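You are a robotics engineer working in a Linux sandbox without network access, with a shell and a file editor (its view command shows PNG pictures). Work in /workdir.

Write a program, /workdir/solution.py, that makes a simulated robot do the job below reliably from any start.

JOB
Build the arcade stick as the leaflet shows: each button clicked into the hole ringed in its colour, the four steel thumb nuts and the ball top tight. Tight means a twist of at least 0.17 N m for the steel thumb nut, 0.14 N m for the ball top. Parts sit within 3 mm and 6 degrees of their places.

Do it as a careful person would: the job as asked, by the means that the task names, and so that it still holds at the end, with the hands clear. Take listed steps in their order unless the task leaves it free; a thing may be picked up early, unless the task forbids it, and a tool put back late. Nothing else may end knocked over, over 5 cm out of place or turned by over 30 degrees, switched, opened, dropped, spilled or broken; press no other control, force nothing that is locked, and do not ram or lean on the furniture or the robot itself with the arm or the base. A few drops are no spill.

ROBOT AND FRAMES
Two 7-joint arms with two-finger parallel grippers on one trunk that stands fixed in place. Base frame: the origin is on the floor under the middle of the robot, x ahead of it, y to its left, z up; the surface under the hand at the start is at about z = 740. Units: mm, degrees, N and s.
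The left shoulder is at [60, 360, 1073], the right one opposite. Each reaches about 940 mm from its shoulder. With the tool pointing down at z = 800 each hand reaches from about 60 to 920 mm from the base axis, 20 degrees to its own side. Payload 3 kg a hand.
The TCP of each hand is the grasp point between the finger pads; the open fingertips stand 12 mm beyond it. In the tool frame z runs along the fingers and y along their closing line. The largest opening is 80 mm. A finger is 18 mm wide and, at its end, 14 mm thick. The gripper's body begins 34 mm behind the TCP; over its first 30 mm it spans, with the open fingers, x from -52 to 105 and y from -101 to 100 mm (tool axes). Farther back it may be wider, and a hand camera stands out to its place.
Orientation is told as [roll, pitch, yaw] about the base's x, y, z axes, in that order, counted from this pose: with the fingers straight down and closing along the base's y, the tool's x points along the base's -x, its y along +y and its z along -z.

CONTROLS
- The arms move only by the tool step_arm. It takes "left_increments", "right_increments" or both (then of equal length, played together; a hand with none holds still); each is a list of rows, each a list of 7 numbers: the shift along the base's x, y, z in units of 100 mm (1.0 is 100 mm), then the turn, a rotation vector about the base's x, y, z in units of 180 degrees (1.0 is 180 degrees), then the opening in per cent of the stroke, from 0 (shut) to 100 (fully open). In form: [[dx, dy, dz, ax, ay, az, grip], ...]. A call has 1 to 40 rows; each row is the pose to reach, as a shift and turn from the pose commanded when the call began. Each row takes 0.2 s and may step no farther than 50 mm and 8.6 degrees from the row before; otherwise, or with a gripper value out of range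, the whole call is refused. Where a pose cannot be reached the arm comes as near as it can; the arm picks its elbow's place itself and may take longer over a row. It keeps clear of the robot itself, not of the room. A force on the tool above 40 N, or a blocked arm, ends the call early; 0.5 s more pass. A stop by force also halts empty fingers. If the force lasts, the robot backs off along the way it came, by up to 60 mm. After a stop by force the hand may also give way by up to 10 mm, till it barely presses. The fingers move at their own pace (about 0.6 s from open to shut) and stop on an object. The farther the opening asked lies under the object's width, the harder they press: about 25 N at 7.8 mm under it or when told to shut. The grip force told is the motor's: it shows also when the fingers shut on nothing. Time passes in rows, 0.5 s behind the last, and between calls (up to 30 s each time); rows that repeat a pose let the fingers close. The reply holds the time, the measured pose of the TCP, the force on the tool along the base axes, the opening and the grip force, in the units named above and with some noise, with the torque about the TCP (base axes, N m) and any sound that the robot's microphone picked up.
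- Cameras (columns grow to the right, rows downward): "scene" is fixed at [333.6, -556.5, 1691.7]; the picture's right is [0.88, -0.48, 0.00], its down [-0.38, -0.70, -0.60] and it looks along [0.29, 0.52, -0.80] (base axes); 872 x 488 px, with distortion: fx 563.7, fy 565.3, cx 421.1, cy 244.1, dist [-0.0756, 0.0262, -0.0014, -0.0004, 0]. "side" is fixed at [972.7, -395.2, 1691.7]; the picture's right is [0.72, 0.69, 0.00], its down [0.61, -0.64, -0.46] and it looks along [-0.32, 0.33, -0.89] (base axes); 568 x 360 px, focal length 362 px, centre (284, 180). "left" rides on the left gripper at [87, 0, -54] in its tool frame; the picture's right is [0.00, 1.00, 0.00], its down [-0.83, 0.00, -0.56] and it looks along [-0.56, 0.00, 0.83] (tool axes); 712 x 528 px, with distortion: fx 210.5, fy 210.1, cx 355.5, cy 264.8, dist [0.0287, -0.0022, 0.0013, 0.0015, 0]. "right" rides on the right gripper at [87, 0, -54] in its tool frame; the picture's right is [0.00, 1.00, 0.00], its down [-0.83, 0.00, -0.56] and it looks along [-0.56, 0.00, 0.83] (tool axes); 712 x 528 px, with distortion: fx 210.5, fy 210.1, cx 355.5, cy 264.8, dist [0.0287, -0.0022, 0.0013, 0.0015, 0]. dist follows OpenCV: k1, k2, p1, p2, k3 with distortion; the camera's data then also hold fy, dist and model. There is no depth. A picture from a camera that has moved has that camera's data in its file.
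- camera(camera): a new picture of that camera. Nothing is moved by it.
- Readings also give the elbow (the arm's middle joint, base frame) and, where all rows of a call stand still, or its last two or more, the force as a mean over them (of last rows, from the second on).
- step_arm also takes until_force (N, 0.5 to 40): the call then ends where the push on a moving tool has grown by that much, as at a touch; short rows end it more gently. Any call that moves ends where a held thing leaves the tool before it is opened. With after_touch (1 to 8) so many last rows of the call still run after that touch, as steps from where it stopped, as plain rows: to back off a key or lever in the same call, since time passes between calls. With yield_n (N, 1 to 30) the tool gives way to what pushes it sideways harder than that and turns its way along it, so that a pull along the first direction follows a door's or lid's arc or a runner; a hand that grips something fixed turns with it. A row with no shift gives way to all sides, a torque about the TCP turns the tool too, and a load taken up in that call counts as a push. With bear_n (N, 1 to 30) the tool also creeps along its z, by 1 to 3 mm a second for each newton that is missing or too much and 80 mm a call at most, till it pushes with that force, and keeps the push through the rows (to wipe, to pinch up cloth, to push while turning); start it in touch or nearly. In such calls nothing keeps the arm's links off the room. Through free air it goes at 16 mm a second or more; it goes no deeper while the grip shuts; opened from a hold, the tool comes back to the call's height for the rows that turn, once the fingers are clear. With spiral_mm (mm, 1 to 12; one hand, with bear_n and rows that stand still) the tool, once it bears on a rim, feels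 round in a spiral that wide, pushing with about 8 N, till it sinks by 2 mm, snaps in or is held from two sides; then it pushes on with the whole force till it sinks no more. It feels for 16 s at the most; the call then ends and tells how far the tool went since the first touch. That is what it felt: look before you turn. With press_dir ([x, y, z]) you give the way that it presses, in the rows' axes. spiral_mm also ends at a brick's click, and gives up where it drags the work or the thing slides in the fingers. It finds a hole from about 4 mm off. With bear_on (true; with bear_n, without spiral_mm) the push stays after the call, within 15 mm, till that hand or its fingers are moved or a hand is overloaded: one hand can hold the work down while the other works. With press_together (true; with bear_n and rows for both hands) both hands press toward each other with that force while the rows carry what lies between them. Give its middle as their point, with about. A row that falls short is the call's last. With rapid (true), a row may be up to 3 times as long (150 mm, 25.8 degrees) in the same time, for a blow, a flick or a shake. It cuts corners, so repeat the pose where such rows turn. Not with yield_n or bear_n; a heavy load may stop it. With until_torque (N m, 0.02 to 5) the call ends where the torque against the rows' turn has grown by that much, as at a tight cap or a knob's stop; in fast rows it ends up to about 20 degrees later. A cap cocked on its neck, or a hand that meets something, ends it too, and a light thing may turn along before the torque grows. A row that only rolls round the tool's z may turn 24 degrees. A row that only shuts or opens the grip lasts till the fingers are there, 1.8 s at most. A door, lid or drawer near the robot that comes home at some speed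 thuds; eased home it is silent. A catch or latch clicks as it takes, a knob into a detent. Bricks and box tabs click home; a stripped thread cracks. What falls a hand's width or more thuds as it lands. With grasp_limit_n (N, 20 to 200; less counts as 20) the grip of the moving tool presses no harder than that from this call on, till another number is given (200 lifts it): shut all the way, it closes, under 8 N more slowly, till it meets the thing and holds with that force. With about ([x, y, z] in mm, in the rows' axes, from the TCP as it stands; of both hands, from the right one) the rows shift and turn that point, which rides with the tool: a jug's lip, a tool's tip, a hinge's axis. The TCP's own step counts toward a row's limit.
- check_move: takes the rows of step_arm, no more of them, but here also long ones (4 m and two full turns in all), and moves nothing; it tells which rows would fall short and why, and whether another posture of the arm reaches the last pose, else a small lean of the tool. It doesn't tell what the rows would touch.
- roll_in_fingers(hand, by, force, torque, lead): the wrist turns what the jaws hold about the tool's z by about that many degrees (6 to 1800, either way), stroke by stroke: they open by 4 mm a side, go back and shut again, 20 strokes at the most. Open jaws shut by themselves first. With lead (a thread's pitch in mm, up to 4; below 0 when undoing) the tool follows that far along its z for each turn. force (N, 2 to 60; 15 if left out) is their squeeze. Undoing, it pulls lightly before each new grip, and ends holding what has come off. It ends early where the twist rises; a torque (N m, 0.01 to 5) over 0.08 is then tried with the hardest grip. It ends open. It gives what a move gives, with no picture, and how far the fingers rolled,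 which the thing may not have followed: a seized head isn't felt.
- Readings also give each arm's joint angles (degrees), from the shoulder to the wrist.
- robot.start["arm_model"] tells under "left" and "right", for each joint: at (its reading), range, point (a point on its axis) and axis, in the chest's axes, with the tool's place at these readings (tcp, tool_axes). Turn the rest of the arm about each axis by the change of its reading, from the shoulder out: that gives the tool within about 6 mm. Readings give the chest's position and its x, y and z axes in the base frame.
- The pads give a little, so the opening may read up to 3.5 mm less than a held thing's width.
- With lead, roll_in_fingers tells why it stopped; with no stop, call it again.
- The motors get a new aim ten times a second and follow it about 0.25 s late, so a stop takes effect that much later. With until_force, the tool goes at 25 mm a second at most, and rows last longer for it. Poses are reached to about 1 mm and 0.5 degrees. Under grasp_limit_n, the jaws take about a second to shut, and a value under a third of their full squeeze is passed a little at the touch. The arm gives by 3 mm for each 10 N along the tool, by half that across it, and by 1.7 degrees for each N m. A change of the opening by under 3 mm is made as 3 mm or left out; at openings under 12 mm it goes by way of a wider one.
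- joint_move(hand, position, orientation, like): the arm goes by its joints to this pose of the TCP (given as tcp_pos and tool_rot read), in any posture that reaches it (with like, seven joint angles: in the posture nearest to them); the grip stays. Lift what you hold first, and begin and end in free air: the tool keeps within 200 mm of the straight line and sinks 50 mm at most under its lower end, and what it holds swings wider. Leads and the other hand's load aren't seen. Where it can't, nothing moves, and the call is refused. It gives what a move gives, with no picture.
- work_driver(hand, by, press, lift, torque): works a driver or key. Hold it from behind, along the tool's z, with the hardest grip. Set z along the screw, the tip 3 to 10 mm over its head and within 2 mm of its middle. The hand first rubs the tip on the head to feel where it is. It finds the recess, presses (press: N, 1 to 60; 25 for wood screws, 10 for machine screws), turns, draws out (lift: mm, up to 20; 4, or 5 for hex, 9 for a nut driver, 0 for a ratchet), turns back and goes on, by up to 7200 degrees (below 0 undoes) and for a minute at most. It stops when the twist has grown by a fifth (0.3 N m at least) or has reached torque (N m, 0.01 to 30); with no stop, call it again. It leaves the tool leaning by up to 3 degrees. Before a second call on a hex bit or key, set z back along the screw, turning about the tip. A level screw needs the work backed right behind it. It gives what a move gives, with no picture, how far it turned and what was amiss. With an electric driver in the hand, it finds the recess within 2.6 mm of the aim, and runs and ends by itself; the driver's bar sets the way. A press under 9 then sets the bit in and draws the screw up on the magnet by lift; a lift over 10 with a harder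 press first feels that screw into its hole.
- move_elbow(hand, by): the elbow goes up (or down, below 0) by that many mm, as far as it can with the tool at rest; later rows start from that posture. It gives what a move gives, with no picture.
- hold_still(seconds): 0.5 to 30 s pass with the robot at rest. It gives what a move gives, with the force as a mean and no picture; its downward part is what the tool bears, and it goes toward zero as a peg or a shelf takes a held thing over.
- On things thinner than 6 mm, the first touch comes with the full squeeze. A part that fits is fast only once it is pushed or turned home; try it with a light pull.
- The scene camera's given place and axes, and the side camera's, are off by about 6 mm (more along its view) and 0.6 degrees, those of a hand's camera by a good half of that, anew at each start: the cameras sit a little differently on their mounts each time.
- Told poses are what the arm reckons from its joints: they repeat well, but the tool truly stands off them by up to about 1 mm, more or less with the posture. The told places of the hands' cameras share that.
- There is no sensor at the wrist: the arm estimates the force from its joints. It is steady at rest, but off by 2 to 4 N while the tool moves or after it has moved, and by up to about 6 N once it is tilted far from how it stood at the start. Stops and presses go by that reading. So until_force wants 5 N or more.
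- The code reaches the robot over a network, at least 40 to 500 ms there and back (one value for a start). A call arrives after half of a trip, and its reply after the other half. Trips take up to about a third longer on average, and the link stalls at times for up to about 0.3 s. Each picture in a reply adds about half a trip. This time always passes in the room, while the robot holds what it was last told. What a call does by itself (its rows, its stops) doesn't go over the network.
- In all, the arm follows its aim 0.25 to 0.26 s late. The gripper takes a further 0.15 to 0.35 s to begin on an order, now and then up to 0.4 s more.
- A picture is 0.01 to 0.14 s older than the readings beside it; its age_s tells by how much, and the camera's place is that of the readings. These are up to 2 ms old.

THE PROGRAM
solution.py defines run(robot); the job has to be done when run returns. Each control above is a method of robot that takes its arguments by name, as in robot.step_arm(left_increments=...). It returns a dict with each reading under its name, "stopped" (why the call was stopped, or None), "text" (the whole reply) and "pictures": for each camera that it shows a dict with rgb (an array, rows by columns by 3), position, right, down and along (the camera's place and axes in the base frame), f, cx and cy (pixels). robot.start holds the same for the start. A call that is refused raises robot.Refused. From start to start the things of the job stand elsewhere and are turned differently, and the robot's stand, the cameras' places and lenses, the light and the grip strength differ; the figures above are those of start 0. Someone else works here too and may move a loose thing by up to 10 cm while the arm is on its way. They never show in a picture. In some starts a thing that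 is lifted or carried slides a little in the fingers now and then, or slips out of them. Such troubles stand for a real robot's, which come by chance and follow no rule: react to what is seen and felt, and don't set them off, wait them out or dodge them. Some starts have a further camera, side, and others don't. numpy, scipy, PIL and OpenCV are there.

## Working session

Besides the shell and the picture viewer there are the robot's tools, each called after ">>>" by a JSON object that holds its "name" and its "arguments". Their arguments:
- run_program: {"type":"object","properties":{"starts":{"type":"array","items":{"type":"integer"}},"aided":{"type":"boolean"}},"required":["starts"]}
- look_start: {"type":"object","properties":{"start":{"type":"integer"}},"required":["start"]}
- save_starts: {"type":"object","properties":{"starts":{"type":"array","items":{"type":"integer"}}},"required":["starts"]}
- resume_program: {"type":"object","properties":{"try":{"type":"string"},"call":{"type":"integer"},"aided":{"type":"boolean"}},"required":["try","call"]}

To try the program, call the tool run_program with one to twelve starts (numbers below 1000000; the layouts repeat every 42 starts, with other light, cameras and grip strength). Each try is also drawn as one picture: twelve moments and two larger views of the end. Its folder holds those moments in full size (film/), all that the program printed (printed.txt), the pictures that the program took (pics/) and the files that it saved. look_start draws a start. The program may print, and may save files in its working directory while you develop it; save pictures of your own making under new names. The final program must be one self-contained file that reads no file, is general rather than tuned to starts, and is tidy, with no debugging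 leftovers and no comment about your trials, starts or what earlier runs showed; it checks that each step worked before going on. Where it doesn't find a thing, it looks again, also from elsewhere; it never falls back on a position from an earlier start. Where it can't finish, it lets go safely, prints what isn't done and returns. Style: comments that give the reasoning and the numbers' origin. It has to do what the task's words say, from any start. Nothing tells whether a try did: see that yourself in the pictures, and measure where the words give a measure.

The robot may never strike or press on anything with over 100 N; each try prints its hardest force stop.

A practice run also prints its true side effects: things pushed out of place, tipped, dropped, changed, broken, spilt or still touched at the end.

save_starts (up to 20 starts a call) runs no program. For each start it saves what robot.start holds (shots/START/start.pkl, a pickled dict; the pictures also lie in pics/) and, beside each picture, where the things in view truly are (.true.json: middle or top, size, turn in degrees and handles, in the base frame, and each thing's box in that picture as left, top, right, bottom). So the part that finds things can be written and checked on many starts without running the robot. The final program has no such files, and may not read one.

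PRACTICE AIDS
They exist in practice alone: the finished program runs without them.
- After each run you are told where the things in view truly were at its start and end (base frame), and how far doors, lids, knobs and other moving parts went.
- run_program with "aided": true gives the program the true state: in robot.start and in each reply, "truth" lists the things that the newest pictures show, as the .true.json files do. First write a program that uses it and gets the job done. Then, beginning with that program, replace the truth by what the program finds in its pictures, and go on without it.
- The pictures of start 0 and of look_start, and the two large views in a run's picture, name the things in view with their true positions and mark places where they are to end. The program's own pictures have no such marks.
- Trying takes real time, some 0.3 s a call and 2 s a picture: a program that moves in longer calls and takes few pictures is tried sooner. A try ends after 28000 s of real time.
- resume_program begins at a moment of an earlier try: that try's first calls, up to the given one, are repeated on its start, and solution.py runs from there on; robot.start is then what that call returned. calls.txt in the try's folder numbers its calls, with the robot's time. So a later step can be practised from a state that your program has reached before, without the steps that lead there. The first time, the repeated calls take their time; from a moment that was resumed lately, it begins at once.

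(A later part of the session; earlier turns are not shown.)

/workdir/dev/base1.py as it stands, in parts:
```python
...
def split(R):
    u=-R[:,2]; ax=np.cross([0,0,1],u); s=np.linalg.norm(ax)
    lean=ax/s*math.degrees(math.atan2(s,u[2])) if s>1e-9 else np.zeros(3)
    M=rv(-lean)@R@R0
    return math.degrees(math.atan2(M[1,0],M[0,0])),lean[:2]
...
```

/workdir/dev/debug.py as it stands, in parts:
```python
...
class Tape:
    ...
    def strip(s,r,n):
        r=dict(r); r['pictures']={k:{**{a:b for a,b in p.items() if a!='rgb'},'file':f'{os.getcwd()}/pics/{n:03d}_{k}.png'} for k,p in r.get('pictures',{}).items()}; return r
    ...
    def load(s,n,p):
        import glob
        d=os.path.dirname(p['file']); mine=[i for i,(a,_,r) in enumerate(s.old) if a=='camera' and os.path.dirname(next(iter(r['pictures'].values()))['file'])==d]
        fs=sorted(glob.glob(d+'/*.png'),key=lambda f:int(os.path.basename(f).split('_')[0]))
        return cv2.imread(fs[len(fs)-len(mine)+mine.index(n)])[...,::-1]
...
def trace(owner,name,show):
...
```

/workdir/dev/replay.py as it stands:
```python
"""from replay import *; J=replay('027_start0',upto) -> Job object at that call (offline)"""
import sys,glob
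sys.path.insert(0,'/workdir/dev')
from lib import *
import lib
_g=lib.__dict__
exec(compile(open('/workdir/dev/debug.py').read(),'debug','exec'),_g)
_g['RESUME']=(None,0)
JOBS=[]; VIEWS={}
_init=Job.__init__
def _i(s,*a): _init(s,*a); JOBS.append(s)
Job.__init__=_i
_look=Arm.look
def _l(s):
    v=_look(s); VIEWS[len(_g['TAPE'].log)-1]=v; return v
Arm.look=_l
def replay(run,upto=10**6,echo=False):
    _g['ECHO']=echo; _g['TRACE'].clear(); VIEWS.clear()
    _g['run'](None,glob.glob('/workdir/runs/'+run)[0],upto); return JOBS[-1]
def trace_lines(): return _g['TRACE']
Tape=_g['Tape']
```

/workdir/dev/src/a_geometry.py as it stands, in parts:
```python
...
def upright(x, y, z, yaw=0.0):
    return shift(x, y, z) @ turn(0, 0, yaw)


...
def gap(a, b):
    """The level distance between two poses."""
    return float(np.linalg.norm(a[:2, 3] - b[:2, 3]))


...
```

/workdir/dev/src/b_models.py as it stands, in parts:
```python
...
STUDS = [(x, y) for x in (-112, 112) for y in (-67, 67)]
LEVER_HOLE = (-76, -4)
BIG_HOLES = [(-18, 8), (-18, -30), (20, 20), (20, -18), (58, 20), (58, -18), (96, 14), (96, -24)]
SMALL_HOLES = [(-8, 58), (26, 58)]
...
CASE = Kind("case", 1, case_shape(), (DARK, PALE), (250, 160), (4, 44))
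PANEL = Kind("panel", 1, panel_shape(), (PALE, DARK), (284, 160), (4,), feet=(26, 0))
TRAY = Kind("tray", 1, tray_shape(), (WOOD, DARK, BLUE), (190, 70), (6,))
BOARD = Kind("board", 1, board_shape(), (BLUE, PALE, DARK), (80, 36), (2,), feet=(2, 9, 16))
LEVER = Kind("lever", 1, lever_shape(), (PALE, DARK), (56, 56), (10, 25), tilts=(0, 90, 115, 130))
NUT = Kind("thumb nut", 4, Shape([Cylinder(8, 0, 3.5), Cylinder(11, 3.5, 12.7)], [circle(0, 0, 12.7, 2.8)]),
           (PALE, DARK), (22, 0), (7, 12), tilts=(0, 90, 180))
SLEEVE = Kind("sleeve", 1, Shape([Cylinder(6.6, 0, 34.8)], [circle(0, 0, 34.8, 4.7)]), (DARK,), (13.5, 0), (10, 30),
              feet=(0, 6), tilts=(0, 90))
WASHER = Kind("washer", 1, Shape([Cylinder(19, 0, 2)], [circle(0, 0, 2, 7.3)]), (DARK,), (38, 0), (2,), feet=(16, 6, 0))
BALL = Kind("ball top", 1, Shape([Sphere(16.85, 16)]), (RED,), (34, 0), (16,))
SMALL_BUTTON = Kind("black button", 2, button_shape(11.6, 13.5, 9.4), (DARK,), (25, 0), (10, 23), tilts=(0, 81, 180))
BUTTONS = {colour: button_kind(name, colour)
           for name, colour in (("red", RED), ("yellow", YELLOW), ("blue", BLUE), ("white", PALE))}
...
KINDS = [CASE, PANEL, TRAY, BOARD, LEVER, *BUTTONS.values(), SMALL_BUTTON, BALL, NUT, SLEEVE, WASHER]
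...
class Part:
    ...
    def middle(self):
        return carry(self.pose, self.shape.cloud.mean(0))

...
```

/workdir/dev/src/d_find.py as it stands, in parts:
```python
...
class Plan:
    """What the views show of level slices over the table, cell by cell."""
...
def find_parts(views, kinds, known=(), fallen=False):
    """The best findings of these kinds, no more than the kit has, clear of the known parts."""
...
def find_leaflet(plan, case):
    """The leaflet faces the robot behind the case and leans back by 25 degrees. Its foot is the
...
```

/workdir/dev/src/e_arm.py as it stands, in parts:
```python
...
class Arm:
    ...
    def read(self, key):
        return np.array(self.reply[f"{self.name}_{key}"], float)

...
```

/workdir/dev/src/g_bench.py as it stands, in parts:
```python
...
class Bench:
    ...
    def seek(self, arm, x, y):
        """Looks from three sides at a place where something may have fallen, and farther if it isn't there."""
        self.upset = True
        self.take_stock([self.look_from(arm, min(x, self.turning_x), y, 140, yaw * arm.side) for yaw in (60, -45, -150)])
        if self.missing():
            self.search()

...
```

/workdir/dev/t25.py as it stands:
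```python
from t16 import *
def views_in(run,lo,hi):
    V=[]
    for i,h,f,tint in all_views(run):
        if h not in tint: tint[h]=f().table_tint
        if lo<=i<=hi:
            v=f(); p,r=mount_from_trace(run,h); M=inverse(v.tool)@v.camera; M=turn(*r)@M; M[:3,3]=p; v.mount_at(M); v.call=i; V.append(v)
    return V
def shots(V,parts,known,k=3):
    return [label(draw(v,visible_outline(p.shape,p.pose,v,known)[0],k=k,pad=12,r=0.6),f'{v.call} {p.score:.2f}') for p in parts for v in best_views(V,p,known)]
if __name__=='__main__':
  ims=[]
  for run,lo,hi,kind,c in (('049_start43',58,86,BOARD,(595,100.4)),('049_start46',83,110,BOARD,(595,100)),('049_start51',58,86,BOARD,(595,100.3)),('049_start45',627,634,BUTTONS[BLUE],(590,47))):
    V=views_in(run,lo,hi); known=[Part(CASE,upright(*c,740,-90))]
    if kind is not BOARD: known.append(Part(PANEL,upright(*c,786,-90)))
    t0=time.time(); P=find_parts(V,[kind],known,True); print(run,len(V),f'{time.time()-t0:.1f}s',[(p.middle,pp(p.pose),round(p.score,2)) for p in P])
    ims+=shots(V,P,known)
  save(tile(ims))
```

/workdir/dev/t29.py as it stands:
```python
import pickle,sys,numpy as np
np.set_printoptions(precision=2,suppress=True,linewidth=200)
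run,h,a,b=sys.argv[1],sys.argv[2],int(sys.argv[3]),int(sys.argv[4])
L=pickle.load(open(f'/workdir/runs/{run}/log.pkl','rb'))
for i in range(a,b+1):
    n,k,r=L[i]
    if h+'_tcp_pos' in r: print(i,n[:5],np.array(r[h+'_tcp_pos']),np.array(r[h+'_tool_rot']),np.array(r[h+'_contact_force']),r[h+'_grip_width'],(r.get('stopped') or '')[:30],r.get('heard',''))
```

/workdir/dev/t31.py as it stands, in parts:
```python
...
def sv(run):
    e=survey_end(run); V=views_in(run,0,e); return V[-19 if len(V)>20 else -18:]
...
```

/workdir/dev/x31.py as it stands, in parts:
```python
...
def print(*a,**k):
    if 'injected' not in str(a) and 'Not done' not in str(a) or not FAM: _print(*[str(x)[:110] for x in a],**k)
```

View /workdir/pics/m.png

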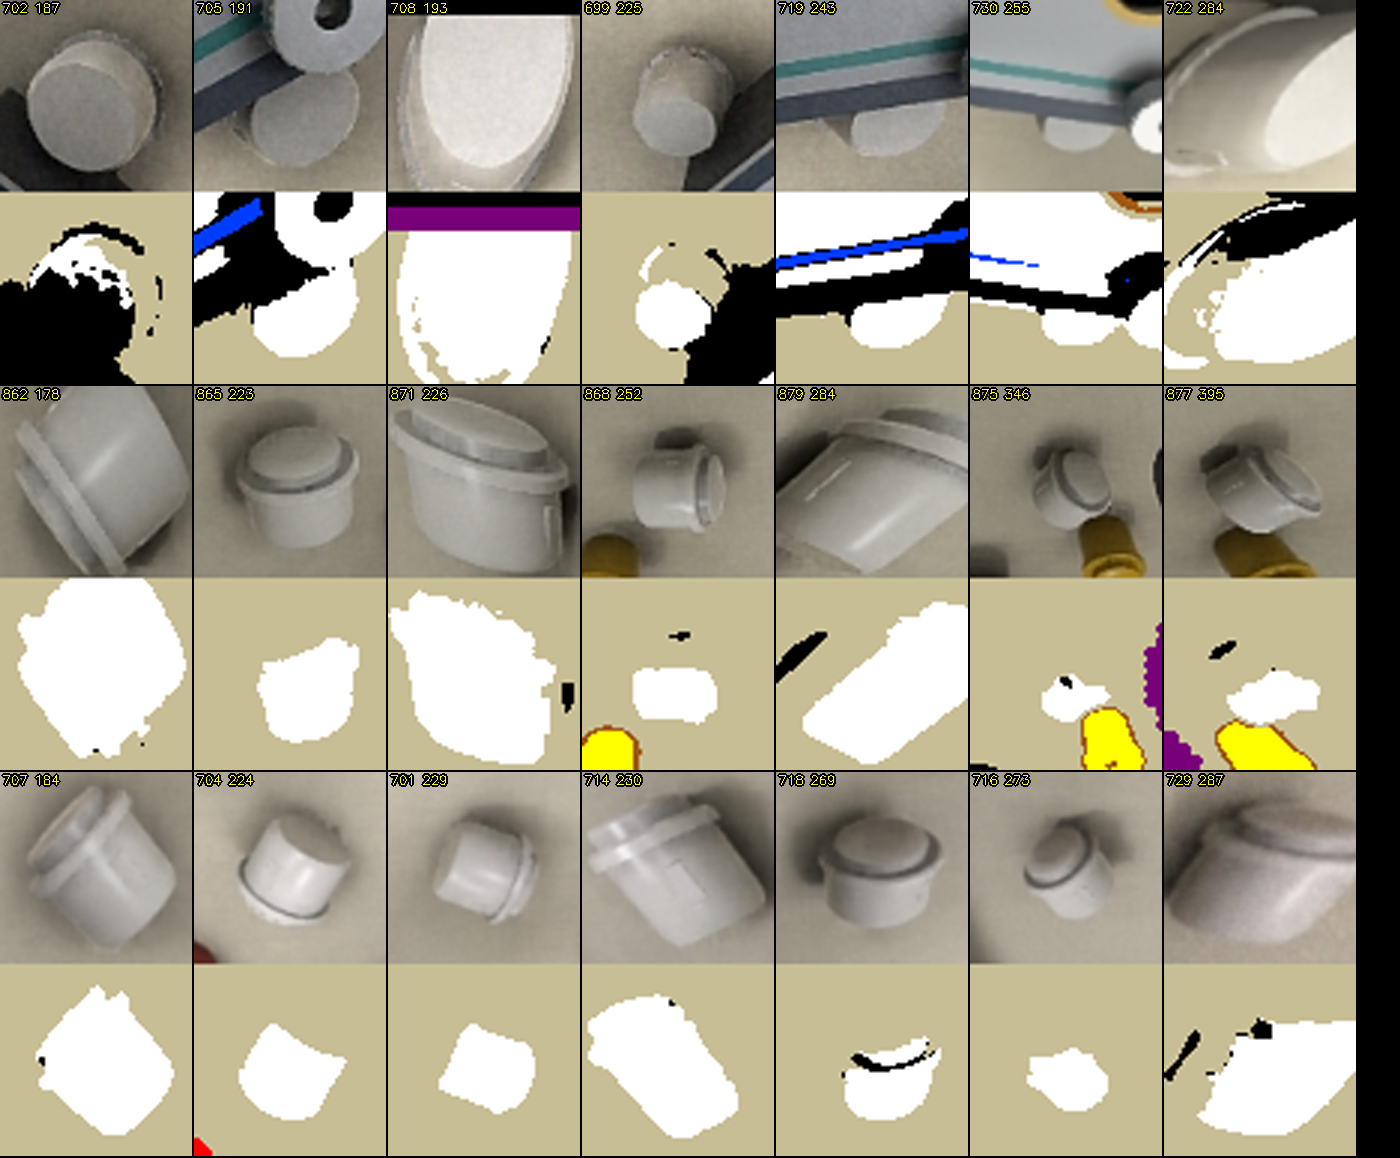

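```bash
cd /workdir/dev; awk '$1>=1180 && $1<=1290' ../runs/058_start1010/trace.txt | grep -v -E "take_stock|lift_elbow" | cut -c1-170 | head -24; echo; awk '$1>=1879 && $1<=1984' ../runs/058_start1010/trace.txt | grep -v -E "take_stock|lift_elbow"| cut -c1-170 | awk 'NR<16 || NR>34'; echo; awk '$1>=1300 && $1<=1345 || $1>=1415&& $1<=1450 || $1>=1534 && $1<=1570' ../runs/058_start1001/trace.txt | grep -v -E "take_stock|lift_elbow"| cut -c1-170
```

```text
1180 2563s recover done
1180 2563s BELIEF black button [593. 152. 803.]/t83/0.49 TRUE 
1180 2563s best_grasp black button mounting=True none
1183 2599s best_grasp black button mounting=False left cost 7.6 w26.2 at (591.6,160.7,812.0) y-77.0 t34.4 to (355.8,-63.4,766.7) y-152.5 t48.9
1185 2604s follow (596.5,134.7,800.7) y-165.8 t83.2 0.00 False
1185 2604s pick ok
1208 2638s search done
1208 2638s best_grasp black button mounting=True none
1209 2638s best_grasp black button mounting=False left cost 7.5 w26.2 at (591.7,162.8,810.6) y-79.5 t37.8 to (356.8,-62.6,768.4) y-157.3 t46.6
1211 2671s follow (596.7,134.7,801.0) y-162.4 t84.3 0.00 False
1211 2671s pick ok
1234 2705s search done
1259 2764s search done
1259 2764s best_grasp black button mounting=True none
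1260 2764s best_grasp black button mounting=False left cost 7.5 w26.2 at (591.8,161.2,811.8) y-80.8 t32.3 to (357.6,-63.1,767.4) y-151.6 t50.7
1262 2798s follow (596.7,134.3,802.1) y-169.6 t83.0 0.00 False
1262 2798s pick ok
1285 2832s search done
1285 2832s best_grasp black button mounting=True none
1286 2832s best_grasp black button mounting=False left cost 8.5 w25.8 at (592.5,162.4,811.8) y-84.6 t40.9 to (355.1,-64.5,767.2) y-154.3 t51.3
1288 2866s follow (596.2,134.2,803.6) y5.2 t87.9 0.00 False
1288 2866s pick ok

1879 4286s search done
1879 4286s recover done
1879 4286s BELIEF washer [729. -10. 756.]/t0/0.65 TRUE 729,-10,757/t0
1880 4286s best_grasp washer mounting=True left cost 3.3 w36.4 at (729.3,-10.0,764.3) y-33.8 t0.4 to (589.5,176.5,802.7) y-60.0 t0.0
1882 4318s follow (729.3,-10.4,755.4) y-93.8 t0.4 0.60 True
1884 4321s follow (728.9,-10.1,756.5) y-93.8 t0.3 0.59 True
1887 4325s touch left 0.3 (729.0,-9.9,765.8) y-33.8 t0.2 F[1.5 0.3 0.5]  
1889 4327s fit_held [-0.5   0.06  8.47] [-0.03  0.27 60.04] 0.53 w36.8 f29.8
1889 4327s pick ok
1892 4332s check_held [-0.56  0.04  8.4 ] [ 0.04  0.72 60.04] 0.67 w36.8
1892 4332s locate (592.5,101.3,740.5) y-90.0 t0.0
1892 4332s locate_shaft [-74.85  -3.62   6.  ]
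1894 4335s check_held [-0.63  0.03  8.48] [ 0.13  1.02 60.03] 0.65 w36.8
1894 4335s locate_shaft [-75.62  -4.23   6.  ]
1899 4343s touch left 13.6 (588.1,177.7,816.5) y-59.8 t1.2 F[1.  1.9 0.4] stop 
1979 4441s put_down TROUBLE the left arm was stopped on its way: stopped in row 8 (left hand): the force on the tool passed its limit at 40 N (the readings are from after
1979 4441s recover TROUBLE the left arm was stopped on its way: stopped in row 8 (left hand): the force on the tool passed its limit at 40 N (the readings are from after 
1980 4443s STOP step_arm stopped in row 3 (left hand): the force on the tool passed its limit at 40 N (the readings are from after the stop); the commanded pose is now th
1980 4443s put_down TROUBLE the left arm was stopped on its way: stopped in row 3 (left hand): the force on the tool passed its limit at 40 N (the readings are from after
1980 4443s recover TROUBLE the left arm was stopped on its way: stopped in row 3 (left hand): the force on the tool passed its limit at 40 N (the readings are from after 
1981 4444s STOP step_arm stopped in row 3 (left hand): the force on the tool passed its limit at 40 N (the readings are from after the stop); the commanded pose is now th
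1981 4444s put_down TROUBLE the left arm was stopped on its way: stopped in row 3 (left hand): the force on the tool passed its limit at 40 N (the readings are from after
1981 4444s recover TROUBLE the left arm was stopped on its way: stopped in row 3 (left hand): the force on the tool passed its limit at 40 N (the readings are from after 
1982 4445s STOP step_arm stopped in row 3 (left hand): the force on the tool passed its limit at 40 N (the readings are from after the stop); the commanded pose is now th
1982 4445s put_down TROUBLE the left arm was stopped on its way: stopped in row 3 (left hand): the force on the tool passed its limit at 40 N (the readings are from after
1982 4445s recover TROUBLE the left arm was stopped on its way: stopped in row 3 (left hand): the force on the tool passed its limit at 40 N (the readings are from after 
1982 4445s FAILED washer the washer could not be set in
1983 4446s STOP step_arm stopped in row 3 (left hand): the force on the tool passed its limit at 40 N (the readings are from after the stop); the commanded pose is now th
1983 4446s put_down TROUBLE the left arm was stopped on its way: stopped in row 3 (left hand): the force on the tool passed its limit at 40 N (the readings are from after
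1984 4449s STOP step_arm stopped in row 9 (left hand): the force on the tool passed its limit at 49 N (the readings are from after the stop); the commanded pose is now th
1984 4449s best_grasp TROUBLE the left arm was stopped on its way: stopped in row 9 (left hand): the force on the tool passed its limit at 49 N (the readings are from aft
1984 4449s mount TROUBLE the left arm was stopped on its way: stopped in row 9 (left hand): the force on the tool passed its limit at 49 N (the readings are from after th

1300 3119s search done
1300 3119s recover done
1300 3119s BELIEF washer [480. -68. 742.]/t1/0.83 TRUE 480,-68,741/t0
1301 3119s best_grasp washer mounting=True left cost 3.5 w36.4 at (480.2,-67.7,752.6) y-165.0 t0.6 to (591.7,175.4,806.2) y-60.4 t0.0
1303 3155s follow (479.3,-67.9,740.5) y0.0 t0.6 0.85 True
1305 3158s follow (479.3,-68.0,741.0) y-0.0 t0.7 0.83 True
1308 3163s touch left -0.1 (479.3,-68.3,752.9) y-165.3 t0.5 F[-0.8  0.3  2. ]  
1310 3165s fit_held [ 0.1   0.09 12.31] [  -0.17   -0.28 -165.31] 0.83 w36.6 f32.2
1310 3165s pick ok
1313 3171s check_held [ 0.06  0.11 12.31] [  -0.35   -0.6  -165.31] 0.73 w36.6
1313 3171s locate (593.0,98.9,740.6) y-90.3 t0.0
1313 3171s locate_shaft [-75.96  -2.93   6.  ]
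1315 3174s check_held [ 0.02  0.16 12.35] [  -0.21   -0.89 -165.31] 0.69 w36.6
1315 3174s locate_shaft [-76.35  -2.88   6.  ]
1321 3183s touch left 21.6 (591.1,175.1,828.5) y-60.7 t0.6 F[-0.9 -0.7  0.5] stop 
1326 3190s touch left 21.7 (590.0,175.7,828.6) y-60.7 t1.0 F[0.5 0.3 0.7] stop 
1331 3196s touch left 22.0 (591.0,175.6,828.9) y-60.7 t0.6 F[-0.4  0.   1.7] stop 
1336 3201s touch left 21.9 (591.0,175.4,828.8) y-60.7 t0.5 F[-0.2  0.6  0.5] stop 
1341 3207s touch left 21.6 (590.5,175.4,828.5) y-60.2 t0.6 F[-1.4  1.3  1.2] stop 
1415 3311s recover done
1415 3311s BELIEF washer [364.  -0. 741.]/t0/1.00 TRUE 363,1,742/t2 363,0,742/t1 363,0,741/t0
1416 3311s best_grasp washer mounting=True left cost 4.0 w36.4 at (363.6,-0.2,752.0) y-89.9 t0.0 to (590.5,175.3,806.6) y-60.3 t0.0
1419 3316s follow (362.4,-0.4,740.1) y60.1 t0.0 0.85 True
1421 3319s follow (362.6,-0.4,740.5) y60.1 t0.9 0.83 True
1424 3324s touch left 0.3 (362.9,-1.3,752.8) y-90.1 t0.8 F[-1.4  0.5  0.8]  
1426 3326s fit_held [ 0.81 -0.04 12.67] [  -0.1    -0.   -150.17] 0.86 w36.3 f31.7
1426 3326s pick ok
1429 3332s check_held [ 0.76 -0.07 12.69] [   0.03    0.45 -150.17] 0.71 w36.3
1429 3332s locate (593.0,99.0,740.7) y-90.3 t0.0
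1429 3332s locate_shaft [-76.34  -3.26   6.  ]
1431 3335s check_held [ 0.74 -0.04 12.71] [   0.22    0.46 -150.17] 0.67 w36.3
1431 3335s locate_shaft [-76.41  -3.74   6.  ]
1437 3344s touch left 20.9 (589.5,174.3,828.3) y-60.7 t0.3 F[0.6 0.6 1.2] stop 
1442 3350s touch left 20.8 (590.4,175.4,828.2) y-60.2 t0.3 F[-0.7  0.3  1.7] stop 
1447 3356s touch left 20.9 (590.5,174.9,828.3) y-60.7 t0.9 F[-0.6  0.8  2.3] stop 
1534 3475s recover done
1534 3475s BELIEF washer [363.   0. 741.]/t0/1.00 TRUE 362,1,745/t11 362,2,745/t11 362,2,741/t0
1535 3475s best_grasp washer mounting=True left cost 4.0 w36.4 at (362.5,0.3,752.0) y-89.8 t0.0 to (589.7,175.5,806.7) y-60.3 t0.0
1538 3480s follow (361.7,1.2,739.9) y60.2 t0.0 0.85 True
1540 3484s follow (361.9,1.2,740.7) y60.2 t0.9 0.83 True
1543 3488s touch left 0.2 (362.1,1.2,752.9) y-90.0 t0.9 F[-0.8  0.2  1.6] stop 
1545 3490s fit_held [ 0.01  0.   12.32] [  -0.14   -0.31 -150.12] 0.82 w35.6 f32.0
1545 3490s pick ok
1548 3496s check_held [-0.03 -0.01 12.31] [  -0.4     0.36 -150.12] 0.75 w35.6
1548 3496s locate (593.1,99.0,740.5) y-90.3 t0.0
1548 3496s locate_shaft [-76.35  -3.49   6.  ]
1550 3499s check_held [-0.05  0.04 12.28] [  -0.12   -0.33 -150.12] 0.74 w35.6
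1550 3499s locate_shaft [-76.2   -3.72   6.  ]
1555 3507s touch left 24.6 (589.8,175.2,831.4) y-60.4 t0.3 F[-0.8  0.8  0.2] stop 
1560 3513s touch left 25.2 (589.5,176.5,832.0) y-60.4 t0.4 F[-1.8 -0.6  0.3] stop 
1564 3520s touch left -0.1 (589.6,176.6,806.7) y-60.4 t0.4 F[-0.5 -0.4  0.6]  
1564 3520s lower ok
1568 3525s locate (593.0,99.0,740.8) y-90.3 t0.0
1568 3525s seated washer 0.96 [-0.36  0.73 -0.15] 0.0
1568 3525s mount ok
```

```bash
cd /workdir/dev; python3 t29.py 058_start1010 left 1895 1979 | cut -c1-110 | awk 'NR<22 || NR>76'; awk '$1>=1320 && $1<=1400' ../runs/058_start1001/trace.txt | grep touch | cut -c1-90; grep -h -A12 "washer mounting=True" ../runs/05[36]_start*/trace.txt | grep -E "touch" | awk 'NR%2==0' | cut -c1-100
```

```text
1895 step_ [588.4 175.6 839.9] [ -0.5  -0.6 -59.9] [0.7 0.  0.4] 36.8  
1896 step_ [587.7 177.1 839.7] [ -0.4  -1.1 -59.8] [0.7 0.2 0.8] 36.8  
1897 step_ [587.6 177.1 839.8] [ -0.4  -1.1 -59.8] [0.6 0.2 0.8] 36.8  
1898 step_ [588.5 178.3 816.2] [ -0.4  -1.  -59.8] [ 0.7  1.9 -0.7] 36.8 stopped in row 15 (left hand): 
1899 step_ [588.1 177.7 816.5] [ -0.4  -1.1 -59.8] [1.  1.9 0.4] 36.8 stopped in row 3 (left hand):  
1900 step_ [588.2 177.8 817.5] [ -0.4  -1.  -59.8] [ 1.2  0.9 -0.7] 36.8  
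1901 step_ [587.8 178.3 817.6] [ -0.4  -1.1 -59.8] [ 1.9  0.4 -0.7] 36.8  
1902 step_ [587.1 178.  817.8] [ -0.4  -1.1 -59.8] [ 2.   1.4 -0.2] 36.8  
1903 step_ [587.7 177.8 816.2] [ -0.4  -1.  -59.8] [1.5 1.1 0.6] 36.8 stopped in row 5 (left hand):  
1904 step_ [587.7 177.9 816.1] [ -0.4  -1.  -59.9] [1.8 0.8 0.6] 36.8 stopped in row 5 (left hand):  
1905 step_ [587.2 177.8 817.3] [ -0.4  -1.  -59.9] [ 2.   1.3 -0.1] 36.8  
1906 step_ [587.4 177.7 817.4] [ -0.4  -0.5 -59.9] [ 2.1  1.6 -0.1] 36.8  
1907 step_ [588.6 178.6 817.5] [ -0.5  -0.5 -59.9] [ 1.1  1.1 -0.3] 36.8  
1908 step_ [588.6 178.6 816.2] [ -0.5  -0.5 -59.9] [ 1.3  1.4 -0.4] 36.8 stopped in row 6 (left hand):  
1909 step_ [588.7 178.5 816.2] [ -0.5  -0.5 -59.9] [1.2 1.4 0.5] 36.8 stopped in row 5 (left hand):  
1910 step_ [588.9 178.7 818.1] [ -0.4  -0.5 -59.9] [ 0.9  1.1 -0.3] 36.8  
1911 step_ [588.4 177.5 818.1] [ -0.4  -1.  -59.9] [ 1.1  1.9 -1.1] 36.8  
1912 step_ [588.4 177.6 818.1] [ -0.4  -1.  -59.9] [ 1.1  1.9 -1. ] 36.8  
1913 step_ [588.9 177.3 816.2] [ -0.4  -1.  -59.9] [ 1.1  1.7 -0.4] 36.8 stopped in row 6 (left hand):  
1914 step_ [589.  177.4 816.2] [ -0.4  -1.  -59.9] [ 1.2  1.9 -0.1] 36.8 stopped in row 5 (left hand):  
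1915 step_ [588.8 177.7 817.8] [ -0.4  -1.  -59.9] [ 1.   1.6 -0.5] 36.8  
1971 step_ [587.4 177.4 816. ] [ -0.3  -1.1 -59.9] [1.3 0.3 0.1] 36.8 stopped in row 7 (left hand):  
1972 step_ [586.9 177.4 815.8] [ -0.3  -1.1 -59.9] [ 1.1  0.3 -0.1] 36.8 stopped in row 5 (left hand):  
1973 step_ [586.6 177.6 817.7] [ -0.3  -1.1 -59.9] [ 1.8 -0.5 -0.9] 36.8  
1974 step_ [586.1 178.3 817.7] [ -0.6  -0.8 -59.9] [ 1.6  0.4 -1. ] 36.8  
1975 step_ [586.1 178.4 817.7] [ -0.6  -0.8 -59.9] [ 1.7  0.1 -0.8] 36.8  
1976 step_ [587.  178.4 815.5] [ -0.6  -0.8 -59.9] [ 1.5  0.5 -0.4] 36.8 stopped in row 6 (left hand):  
1977 step_ [586.5 178.5 815.2] [ -0.6  -0.8 -60. ] [ 0.2  0.6 -0.6] 36.8 stopped in row 5 (left hand):  
1978 step_ [585.5 178.  840.1] [ -0.6  -0.8 -59.9] [0.6 2.1 0.2] 36.8  
1979 step_ [525.8 114.2 828.4] [  1.3  -0.6 -67.2] [-0.7  2.9  4.7] 34.9 stopped in row 8 (left hand):  
1321 3183s touch left 21.6 (591.1,175.1,828.5) y-60.7 t0.6 F[-0.9 -0.7  0.5] stop 
1326 3190s touch left 21.7 (590.0,175.7,828.6) y-60.7 t1.0 F[0.5 0.3 0.7] stop 
1331 3196s touch left 22.0 (591.0,175.6,828.9) y-60.7 t0.6 F[-0.4  0.   1.7] stop 
1336 3201s touch left 21.9 (591.0,175.4,828.8) y-60.7 t0.5 F[-0.2  0.6  0.5] stop 
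1341 3207s touch left 21.6 (590.5,175.4,828.5) y-60.2 t0.6 F[-1.4  1.3  1.2] stop 
1346 3213s touch left 22.0 (590.2,175.3,828.9) y-60.7 t0.5 F[-0.2  0.7  1.8] stop 
1351 3219s touch left 21.7 (590.1,175.5,828.6) y-60.7 t0.8 F[-1.2  0.3  1.5] stop 
1356 3226s touch left 21.7 (590.2,176.7,828.6) y-60.7 t0.8 F[-2.2 -0.2  2.3] stop 
1360 3230s touch left 21.7 (590.3,176.7,828.6) y-60.3 t0.5 F[-1.4 -0.7  1.4] stop 
1365 3236s touch left 21.7 (591.4,176.2,828.6) y-60.8 t0.5 F[-2.2  0.9  1.1] stop 
1370 3242s touch left 22.1 (591.7,176.0,829.0) y-60.5 t0.9 F[-1.6  1.   2. ] stop 
1375 3248s touch left 21.9 (592.0,175.2,828.8) y-60.5 t0.5 F[-2.8  1.6  2.7] stop 
1380 3254s touch left 22.1 (591.1,174.5,829.0) y-60.5 t0.7 F[-1.5  0.3  1. ] stop 
1385 3260s touch left 22.4 (590.6,173.2,829.4) y-60.9 t0.5 F[-1.2  1.   1.5] stop 
1390 3266s touch left 21.6 (589.8,175.0,828.6) y-60.4 t0.8 F[-0.1  0.   1.7] stop 
1395 3272s touch left 22.1 (588.7,175.2,829.1) y-60.6 t0.7 F[0.6 0.8 1.5] stop 
1400 3278s touch left 21.6 (589.2,176.0,828.5) y-60.6 t0.6 F[-1.2 -0.2  3.5] stop 
747 1507s touch left -0.5 (590.3,79.8,801.5) y88.7 t0.1 F[ 0.7 -1.3 -3.5]  
701 1432s touch left 0.6 (586.8,74.5,804.5) y88.5 t1.4 F[-2.   0.3  1.3]  
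691 1341s touch left 24.5 (589.7,25.1,827.7) y74.5 t1.4 F[ 0.3  0.4 -1.6] stop 
```

```bash
cd /workdir/dev; cat debug.py; cat t4.py | head -30; grep -m3 -E "take_stock|read_rings" ../runs/058_start1003/trace.txt | cut -c1-700; grep -E "seated|read_rings" ../runs/058_start1003/trace.txt | head -8; ls -la ../runs/058_start1003 | head
```

```text
# ================= DEBUG (dev only)
import pickle, sys, time, traceback, os
np.set_printoptions(precision=2,suppress=True,linewidth=220)
def pp(T): return f'({T[0,3]:.1f},{T[1,3]:.1f},{T[2,3]:.1f}) y{yaw_of(T if T[2,2]>0 else T@DOWN):.1f} t{tilt_of(T if T[2,2]>0 else T@DOWN):.1f}'
class Done(Exception): pass
class Tape:
    """logs the calls; the first ones may be answered from an earlier run's log"""
    def __init__(s,robot,src=None,upto=0):
        s.r=robot; s.src=src; s.upto=upto; s.Refused=robot.Refused if robot else RuntimeError
        s.old=pickle.load(open(src+'/log.pkl','rb')) if src else None
        s.start=s.fill(0) if src else robot.start
        s.log=[('start',{},s.old[0][2] if src else s.strip(s.start,0))]
    def strip(s,r,n):
        r=dict(r); r['pictures']={k:{**{a:b for a,b in p.items() if a!='rgb'},'file':f'{os.getcwd()}/pics/{n:03d}_{k}.png'} for k,p in r.get('pictures',{}).items()}; return r
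    def fill(s,n):
        r=dict(s.old[n][2]); r['pictures']={k:{**p,'rgb':s.load(n,p) if n else None} for k,p in r['pictures'].items()}; return r
    def load(s,n,p):
        import glob
        d=os.path.dirname(p['file']); mine=[i for i,(a,_,r) in enumerate(s.old) if a=='camera' and os.path.dirname(next(iter(r['pictures'].values()))['file'])==d]
        fs=sorted(glob.glob(d+'/*.png'),key=lambda f:int(os.path.basename(f).split('_')[0]))
        return cv2.imread(fs[len(fs)-len(mine)+mine.index(n)])[...,::-1]
    def __getattr__(s,name):
        def g(**k):
            n=len(s.log)
            if s.src and n<=s.upto:
                if n>=len(s.old): raise Done('end of tape')
                if s.old[n][0]!=name: raise Done(f'tape differs at {n}: {s.old[n][0]} vs {name}')
                s.log.append(s.old[n]); return s.fill(n)
            if s.r is None: raise Done('end')
            r=getattr(s.r,name)(**k); s.log.append((name,k,s.strip(r,n)))
            if r.get('stopped') and 'until_force' not in k and 'until_torque' not in k: say('STOP',name,r['stopped'])
            return r
        return g
TAPE=None; TRACE=[]
def say(*a):
    t=next(r['time_s'] for _,_,r in TAPE.log[::-1] if 'time_s' in r)
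    TRACE.append(f'{len(TAPE.log)-1} {t:.0f}s '+' '.join(str(x) for x in a))
    if ECHO: print(TRACE[-1])
ECHO=False
def trace(owner,name,show):
    if not hasattr(owner,name): return
    f=getattr(owner,name)
    def g(*a,**k):
        try: r=f(*a,**k)
        except Trouble as e: say(name,'TROUBLE',e); raise
        try:
            t=show(r,*a,**k)
            if t: say(name,t)
        except Exception as e: say(name,'trace error',repr(e))
        return r
    setattr(owner,name,g)
exec(open('/workdir/dev/traces.py').read())
_run=run
def run(robot,src=None,upto=0):
    global TAPE
    TAPE=Tape(robot,src or RESUME[0],upto or RESUME[1]); t0=time.time()
    try: _run(TAPE)
    except Done as e: say('DONE',e)
    except Exception: print(traceback.format_exc()[-200:]); say(traceback.format_exc())
    finally:
        if robot:
            pickle.dump(TAPE.log,open('log.pkl','wb')); open('trace.txt','w').write('\n'.join(TRACE)+'\n')
            print('calls',len(TAPE.log),'real',round(time.time()-t0),'cpu',round(time.process_time()))
from replay import *
def all_views(run):
    """views of a logged run, by call number, uncalibrated"""
    d=glob.glob('/workdir/runs/'+run)[0]; tape=Tape(None,d,10**6); st=tape.old[0][2]; V={}; tint={}; last=st
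    M={h:inverse(told_tool(st,h))@camera_pose(st['pictures'][h]) for h in ('left','right')}
    for i,(n,k,r) in enumerate(tape.old):
        if 'left_tcp_pos' in r: last=r
        if n=='camera' and k['camera'] in M:
            yield i,k['camera'],(lambda i=i,h=k['camera'],last=last:(lambda pic:View(pic,camera_pose(pic)@inverse(M[h]),M[h],last[h+'_grip_width'],tint.get(h)))(tape.fill(i)['pictures'][h])),tint
def survey_views(run,n=21):
    if run.startswith('025'): V,M=loadviews(glob.glob('/workdir/runs/'+run)[0])
    else:
        V=[]
        for i,h,f,tint in itertools.islice(all_views(run),n if run>'033' else 18):
            v=f(); tint[h]=v.table_tint; v.hand=h; v.call=i; V.append(v)
    case=find_parts([v for v in V if v.hand=='right'][:6],[CASE])[0]
    for h in ('left','right'): calibrate([v for v in V if v.hand==h][::-1],case.pose)
    return V,examine(CASE,case.pose,V)
if __name__=='__main__':
  ims=[]
  for run in sys.argv[1:]:
    s=int(run.split('start')[1]); V,case=survey_views(run); t=[t for t in truth(s) if t['name']=='encoder board'][0]
    t0=time.time(); plan=Plan(V); F=sorted([examine(BOARD,p,V,7,[case]) for p in guesses(BOARD,plan,[case])],key=lambda p:-p.score)
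    print(run,t['centre'],t['yaw'],t['tilt'],f'{time.time()-t0:.1f}s')
    for p in F[:2]: print('   ',pp(p.pose@shift(0,0,6)),round(p.score,2))
    for v in best_views(V,F[0],[case])[:2]: ims.append(label(draw(v,visible_outline(BOARD.shape,F[0].pose,v)[0],k=3,pad=8),run))
  save(tile(ims))
44 68s take_stock panel 561,322 0.80; board 741,51 0.92; ball t 584,-320 1.00; sleeve 641,-137 0.96; red bu 804,-342 0.89; red bu 465,-268 0.86; blue b 475,-202 0.84; yellow 761,-198 0.81; washer 729,-35 0.76; thumb  694,-308 0.75; blue b 404,-108 0.74; thumb  634,-260 0.73; thumb  587,-222 0.72; black  731,-116 0.70; yellow 466,-122 0.70; lever 758,178 0.62; black  704,-194 0.62; white  621,-378 0.61; thumb  872,-319 0.55; white  574,-174 0.52 MISSING []
66 124s take_stock panel 561,322 0.80; ball t 584,-320 1.00; sleeve 641,-137 0.96; red bu 804,-342 0.89; red bu 465,-268 0.86; blue b 475,-202 0.84; yellow 761,-198 0.81; washer 729,-35 0.76; thumb  694,-308 0.75; blue b 404,-108 0.74; thumb  634,-260 0.73; thumb  587,-222 0.72; black  731,-116 0.70; yellow 466,-122 0.70; lever 758,178 0.62; black  704,-194 0.62; white  621,-378 0.61; thumb  872,-319 0.55; white  574,-174 0.52; board 746,65 0.98 MISSING []
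159 291s read_rings ['red', 'blu', 'yel', 'whi', 'blu', 'red', 'whi', 'yel']
108 214s seated board 0.61 [ 0.02 -0.48  0.07] -0.9
133 252s seated lever 0.93 [-0.55  0.47 -0.18] 0.1
156 287s seated panel 0.98 [-0.  0.  0.] 0.0
159 291s read_rings ['red', 'blu', 'yel', 'whi', 'blu', 'red', 'whi', 'yel']
323 743s seated thumb nut 0.62 [-0.52 -0.53 -0.09] -0.0
430 1025s seated thumb nut 0.82 [-0.69 -0.26 -0.08] -0.0
515 1262s seated thumb nut 0.75 [-0.67 -0.06  0.02] -0.0
665 1702s seated thumb nut 0.78 [-0.47 -0.01 -0.07] -0.0
total 8864
drwxr-xr-x   4 agent agent    4096 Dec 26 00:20 .
drwxr-xr-x 111 agent agent    4096 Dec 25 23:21 ..
-rw-r--r--   1 agent agent   36261 Jan  1  1970 calls.txt
drwxr-xr-x   2 agent agent    4096 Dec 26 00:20 film
-rw-r--r--   1 agent agent 1419768 Jan  1  1970 film.png
-rw-r--r--   1 agent agent 7405511 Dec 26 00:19 log.pkl
drwxr-xr-x   2 agent agent   36864 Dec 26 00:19 pics
-rw-r--r--   1 agent agent    1246 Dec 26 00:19 printed.txt
-rw-r--r--   1 agent agent  106156 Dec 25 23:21 solution.py
```

```bash
cd /workdir/dev; cat > mkset.py <<'E'
from t31 import *
import re,os
ALL={k.name:k for k in KINDS}
def kind6(n): return next(k for k in KINDS if k.name[:6].strip()==n.strip())
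def events(run):
    L=open(f'/workdir/runs/{run}/trace.txt').read().strip().split('\n'); log=pickle.load(open(f'/workdir/runs/{run}/log.pkl','rb'))
    cams=[i for i,(n,k,r) in enumerate(log) if n=='camera']
    V=sv(run); S=find_parts(V,[CASE,PANEL,TRAY,BOARD,LEVER]); get=lambda K:next((p for p in S if p.kind is K),None)
    case=get(CASE).pose; fix=[p for p in (get(TRAY),find_leaflet(Plan(V),get(CASE))) if p]
    seats=[(BOARD,(45,-5,14)),(LEVER,(*LEVER_HOLE,6)),(PANEL,(0,0,46))]+[(NUT,(*s,50)) for s in STUDS]; done=[]; n=0; out=[]
    for j,l in enumerate(L):
        w=l.split()
        if len(w)<3 or not w[0].isdigit(): continue
        c=int(w[0])
        if w[2]=='locate' and w[3][0]=='(':
            x=re.findall(r'-?[\d.]+',l.split('locate')[1]); case=upright(*map(float,x[:4]))
        if w[2]=='read_rings':
            seats+=[(next(k for k in BUTTONS.values() if k.name[:3]==r),(*h,27.4)) for r,h in zip(eval(l.split('read_rings')[1]),BIG_HOLES)]+[(SMALL_BUTTON,(*h,27.4)) for h in SMALL_HOLES]+[(SLEEVE,(*LEVER_HOLE,43.6)),(WASHER,(*LEVER_HOLE,50)),(BALL,(*LEVER_HOLE,79))]
        if w[2:4]==['mount','ok']: done.append(seats[n]); n+=1
        if w[2]=='FAILED': n+=1
        if w[2]=='INJECT' or (w[2]=='mount' and 'slipped' in l):
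            K=next(k for k in KINDS if k.name in l.split(w[2])[1])
            ts=next((m for m in L[j:] if 'take_stock' in m),None)
            if not ts: continue
            loose=[]
            for nm,x,y in re.findall(r'([a-z][a-z ]+) (\d+),(-?\d+) [\d.]+',ts.split('take_stock')[1]):
                k=kind6(nm); p=Part(k,upright(float(x),float(y),740+(16 if k is WASHER else 0)))
                loose.append(get(k) if k in (PANEL,BOARD,LEVER) and get(k) and gap(get(k).pose,p.pose)<5 else p)
            if K.name not in ts.split('MISSING')[1]: loose.remove([p for p in loose if p.kind is K][-1])
            known=[Part(CASE,case)]+[Part(k,case@upright(*p)) for k,p in done]+fix+loose
            mine=[i for i in cams if i>c]; e=int(ts.split()[0]); seek=[i for i in mine if i<=e][-3:]
            nx=next((m for m in L[j:] if 'search done' in m or 'recover done' in m),''); sweep=[i for i in mine if i>e][:10] if 'search done' in nx else []
            T={}
            for _,_,r in log[seek[0]:(sweep or seek)[-1]+1]:
                t=r.get('truth') or []; t=t['things'] if isinstance(t,dict) else t
                for x in t:
                    if 'centre' in x and all(v in x['name'] for v in K.name.split()) and not any(p.kind is K and np.linalg.norm(p.middle[:2]-x['centre'][:2])<6 and abs(p.middle[2]-x['centre'][2])<12 for p in known): T=dict(c=np.array(x['centre'],float),tilt=x['tilt'],yaw=x['yaw'])
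            out.append(dict(run=run,call=c,kind=K.name,seek=seek,sweep=sweep,known=[(p.kind.name,p.pose) for p in known],truth=T))
            print(run,c,K.name,seek,len(sweep),T,flush=True)
    return out
if __name__=='__main__':
    os.makedirs('sets',exist_ok=True)
    for run in sys.argv[1:]: pickle.dump(events(run),open(f'sets/{run}.pkl','wb'))
E
(python3 mkset.py 058_start1001 058_start1002 057_start2001 057_start2002 057_start2003 057_start2004 > /tmp/a.txt 2>&1 & python3 mkset.py 058_start1003 058_start1010 057_start2016 057_start2025 057_start2034 057_start2013 > /tmp/b.txt 2>&1; wait); cat /tmp/a.txt /tmp/b.txt | sed -e 's/array//' -e 's/_start//' -e "s/[][{}'(),]//g" | awk '{printf "%s\n",$0}' | grep -v "tilt: 0 " | cut -c1-120
```

```text
0581001 580 blue button 584 587 590 0 c: 691. -16. 756. tilt: 84 yaw: -100.0
0581001 695 white button 699 702 705 10 c: 495.  -4. 755. tilt: 180 yaw: -25.0
0581001 1025 yellow button 1029 1032 1035 10 
0581001 1171 sleeve 1175 1178 1181 10 c: 454. -33. 746. tilt: 90 yaw: 136.0
0581001 1581 ball top 1585 1588 1591 0 
0581002 611 blue button 615 618 621 0 c: 747. -56. 756. tilt: 84 yaw: 27.0
0581002 739 white button 743 746 749 0 c: 650.  -5. 808. tilt: 62 yaw: 120.0
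0581002 1000 ball top 1004 1007 1010 0 
0572001 58 board 62 65 68 0 c:  695. -107.  751. tilt: 18 yaw: -88.0
0572002 57 board 61 64 67 0 c: 600. 103. 759. tilt: 26 yaw: -46.0
0572002 110 lever 114 117 120 10 c: 564. 115. 793. tilt: 18 yaw: 137.0
0572003 79 board 83 86 89 0 c:  560. -129.  746. tilt: 174 yaw: -142.0
0572004 107 lever 111 114 117 0 c: 710.  72. 784. tilt: 8 yaw: -79.0
0572004 131 lever 135 138 141 10 c: 624.  71. 792. tilt: 52 yaw: -88.0
0581003 56 board 60 63 66 0 c: 747.  67. 758. tilt: 20 yaw: 173.0
0581003 858 white button 862 865 868 10 c:  497. -184.  756. tilt: 84 yaw: -23.0
0581003 975 yellow button 979 983 986 10 
0581003 1304 black button 1308 1311 1314 10 
0581003 1426 washer 1430 1433 1436 0 c: 697.  81. 747. tilt: 180 yaw: -67.0
0581003 1490 ball top 1494 1497 1500 10 
0581003 1534 ball top 1538 1542 1545 0 
0581010 556 blue button 560 563 566 0 c:  428. -195.  756. tilt: 84 yaw: -41.0
0581010 697 white button 701 704 707 10 c:  606. -121.  756. tilt: 84 yaw: 90.0
0581010 894 yellow button 898 901 904 10 
0581010 1090 black button 1094 1098 1101 0 
0581010 1114 black button 1118 1121 1124 0 
0581010 1170 black button 1174 1177 1180 0 
0572016 56 board 60 63 66 0 c: 654.  66. 763. tilt: 19 yaw: 65.0
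0572034 334 lever 338 341 344 0 c: 634. 137. 765. tilt: 115 yaw: -100.0
```

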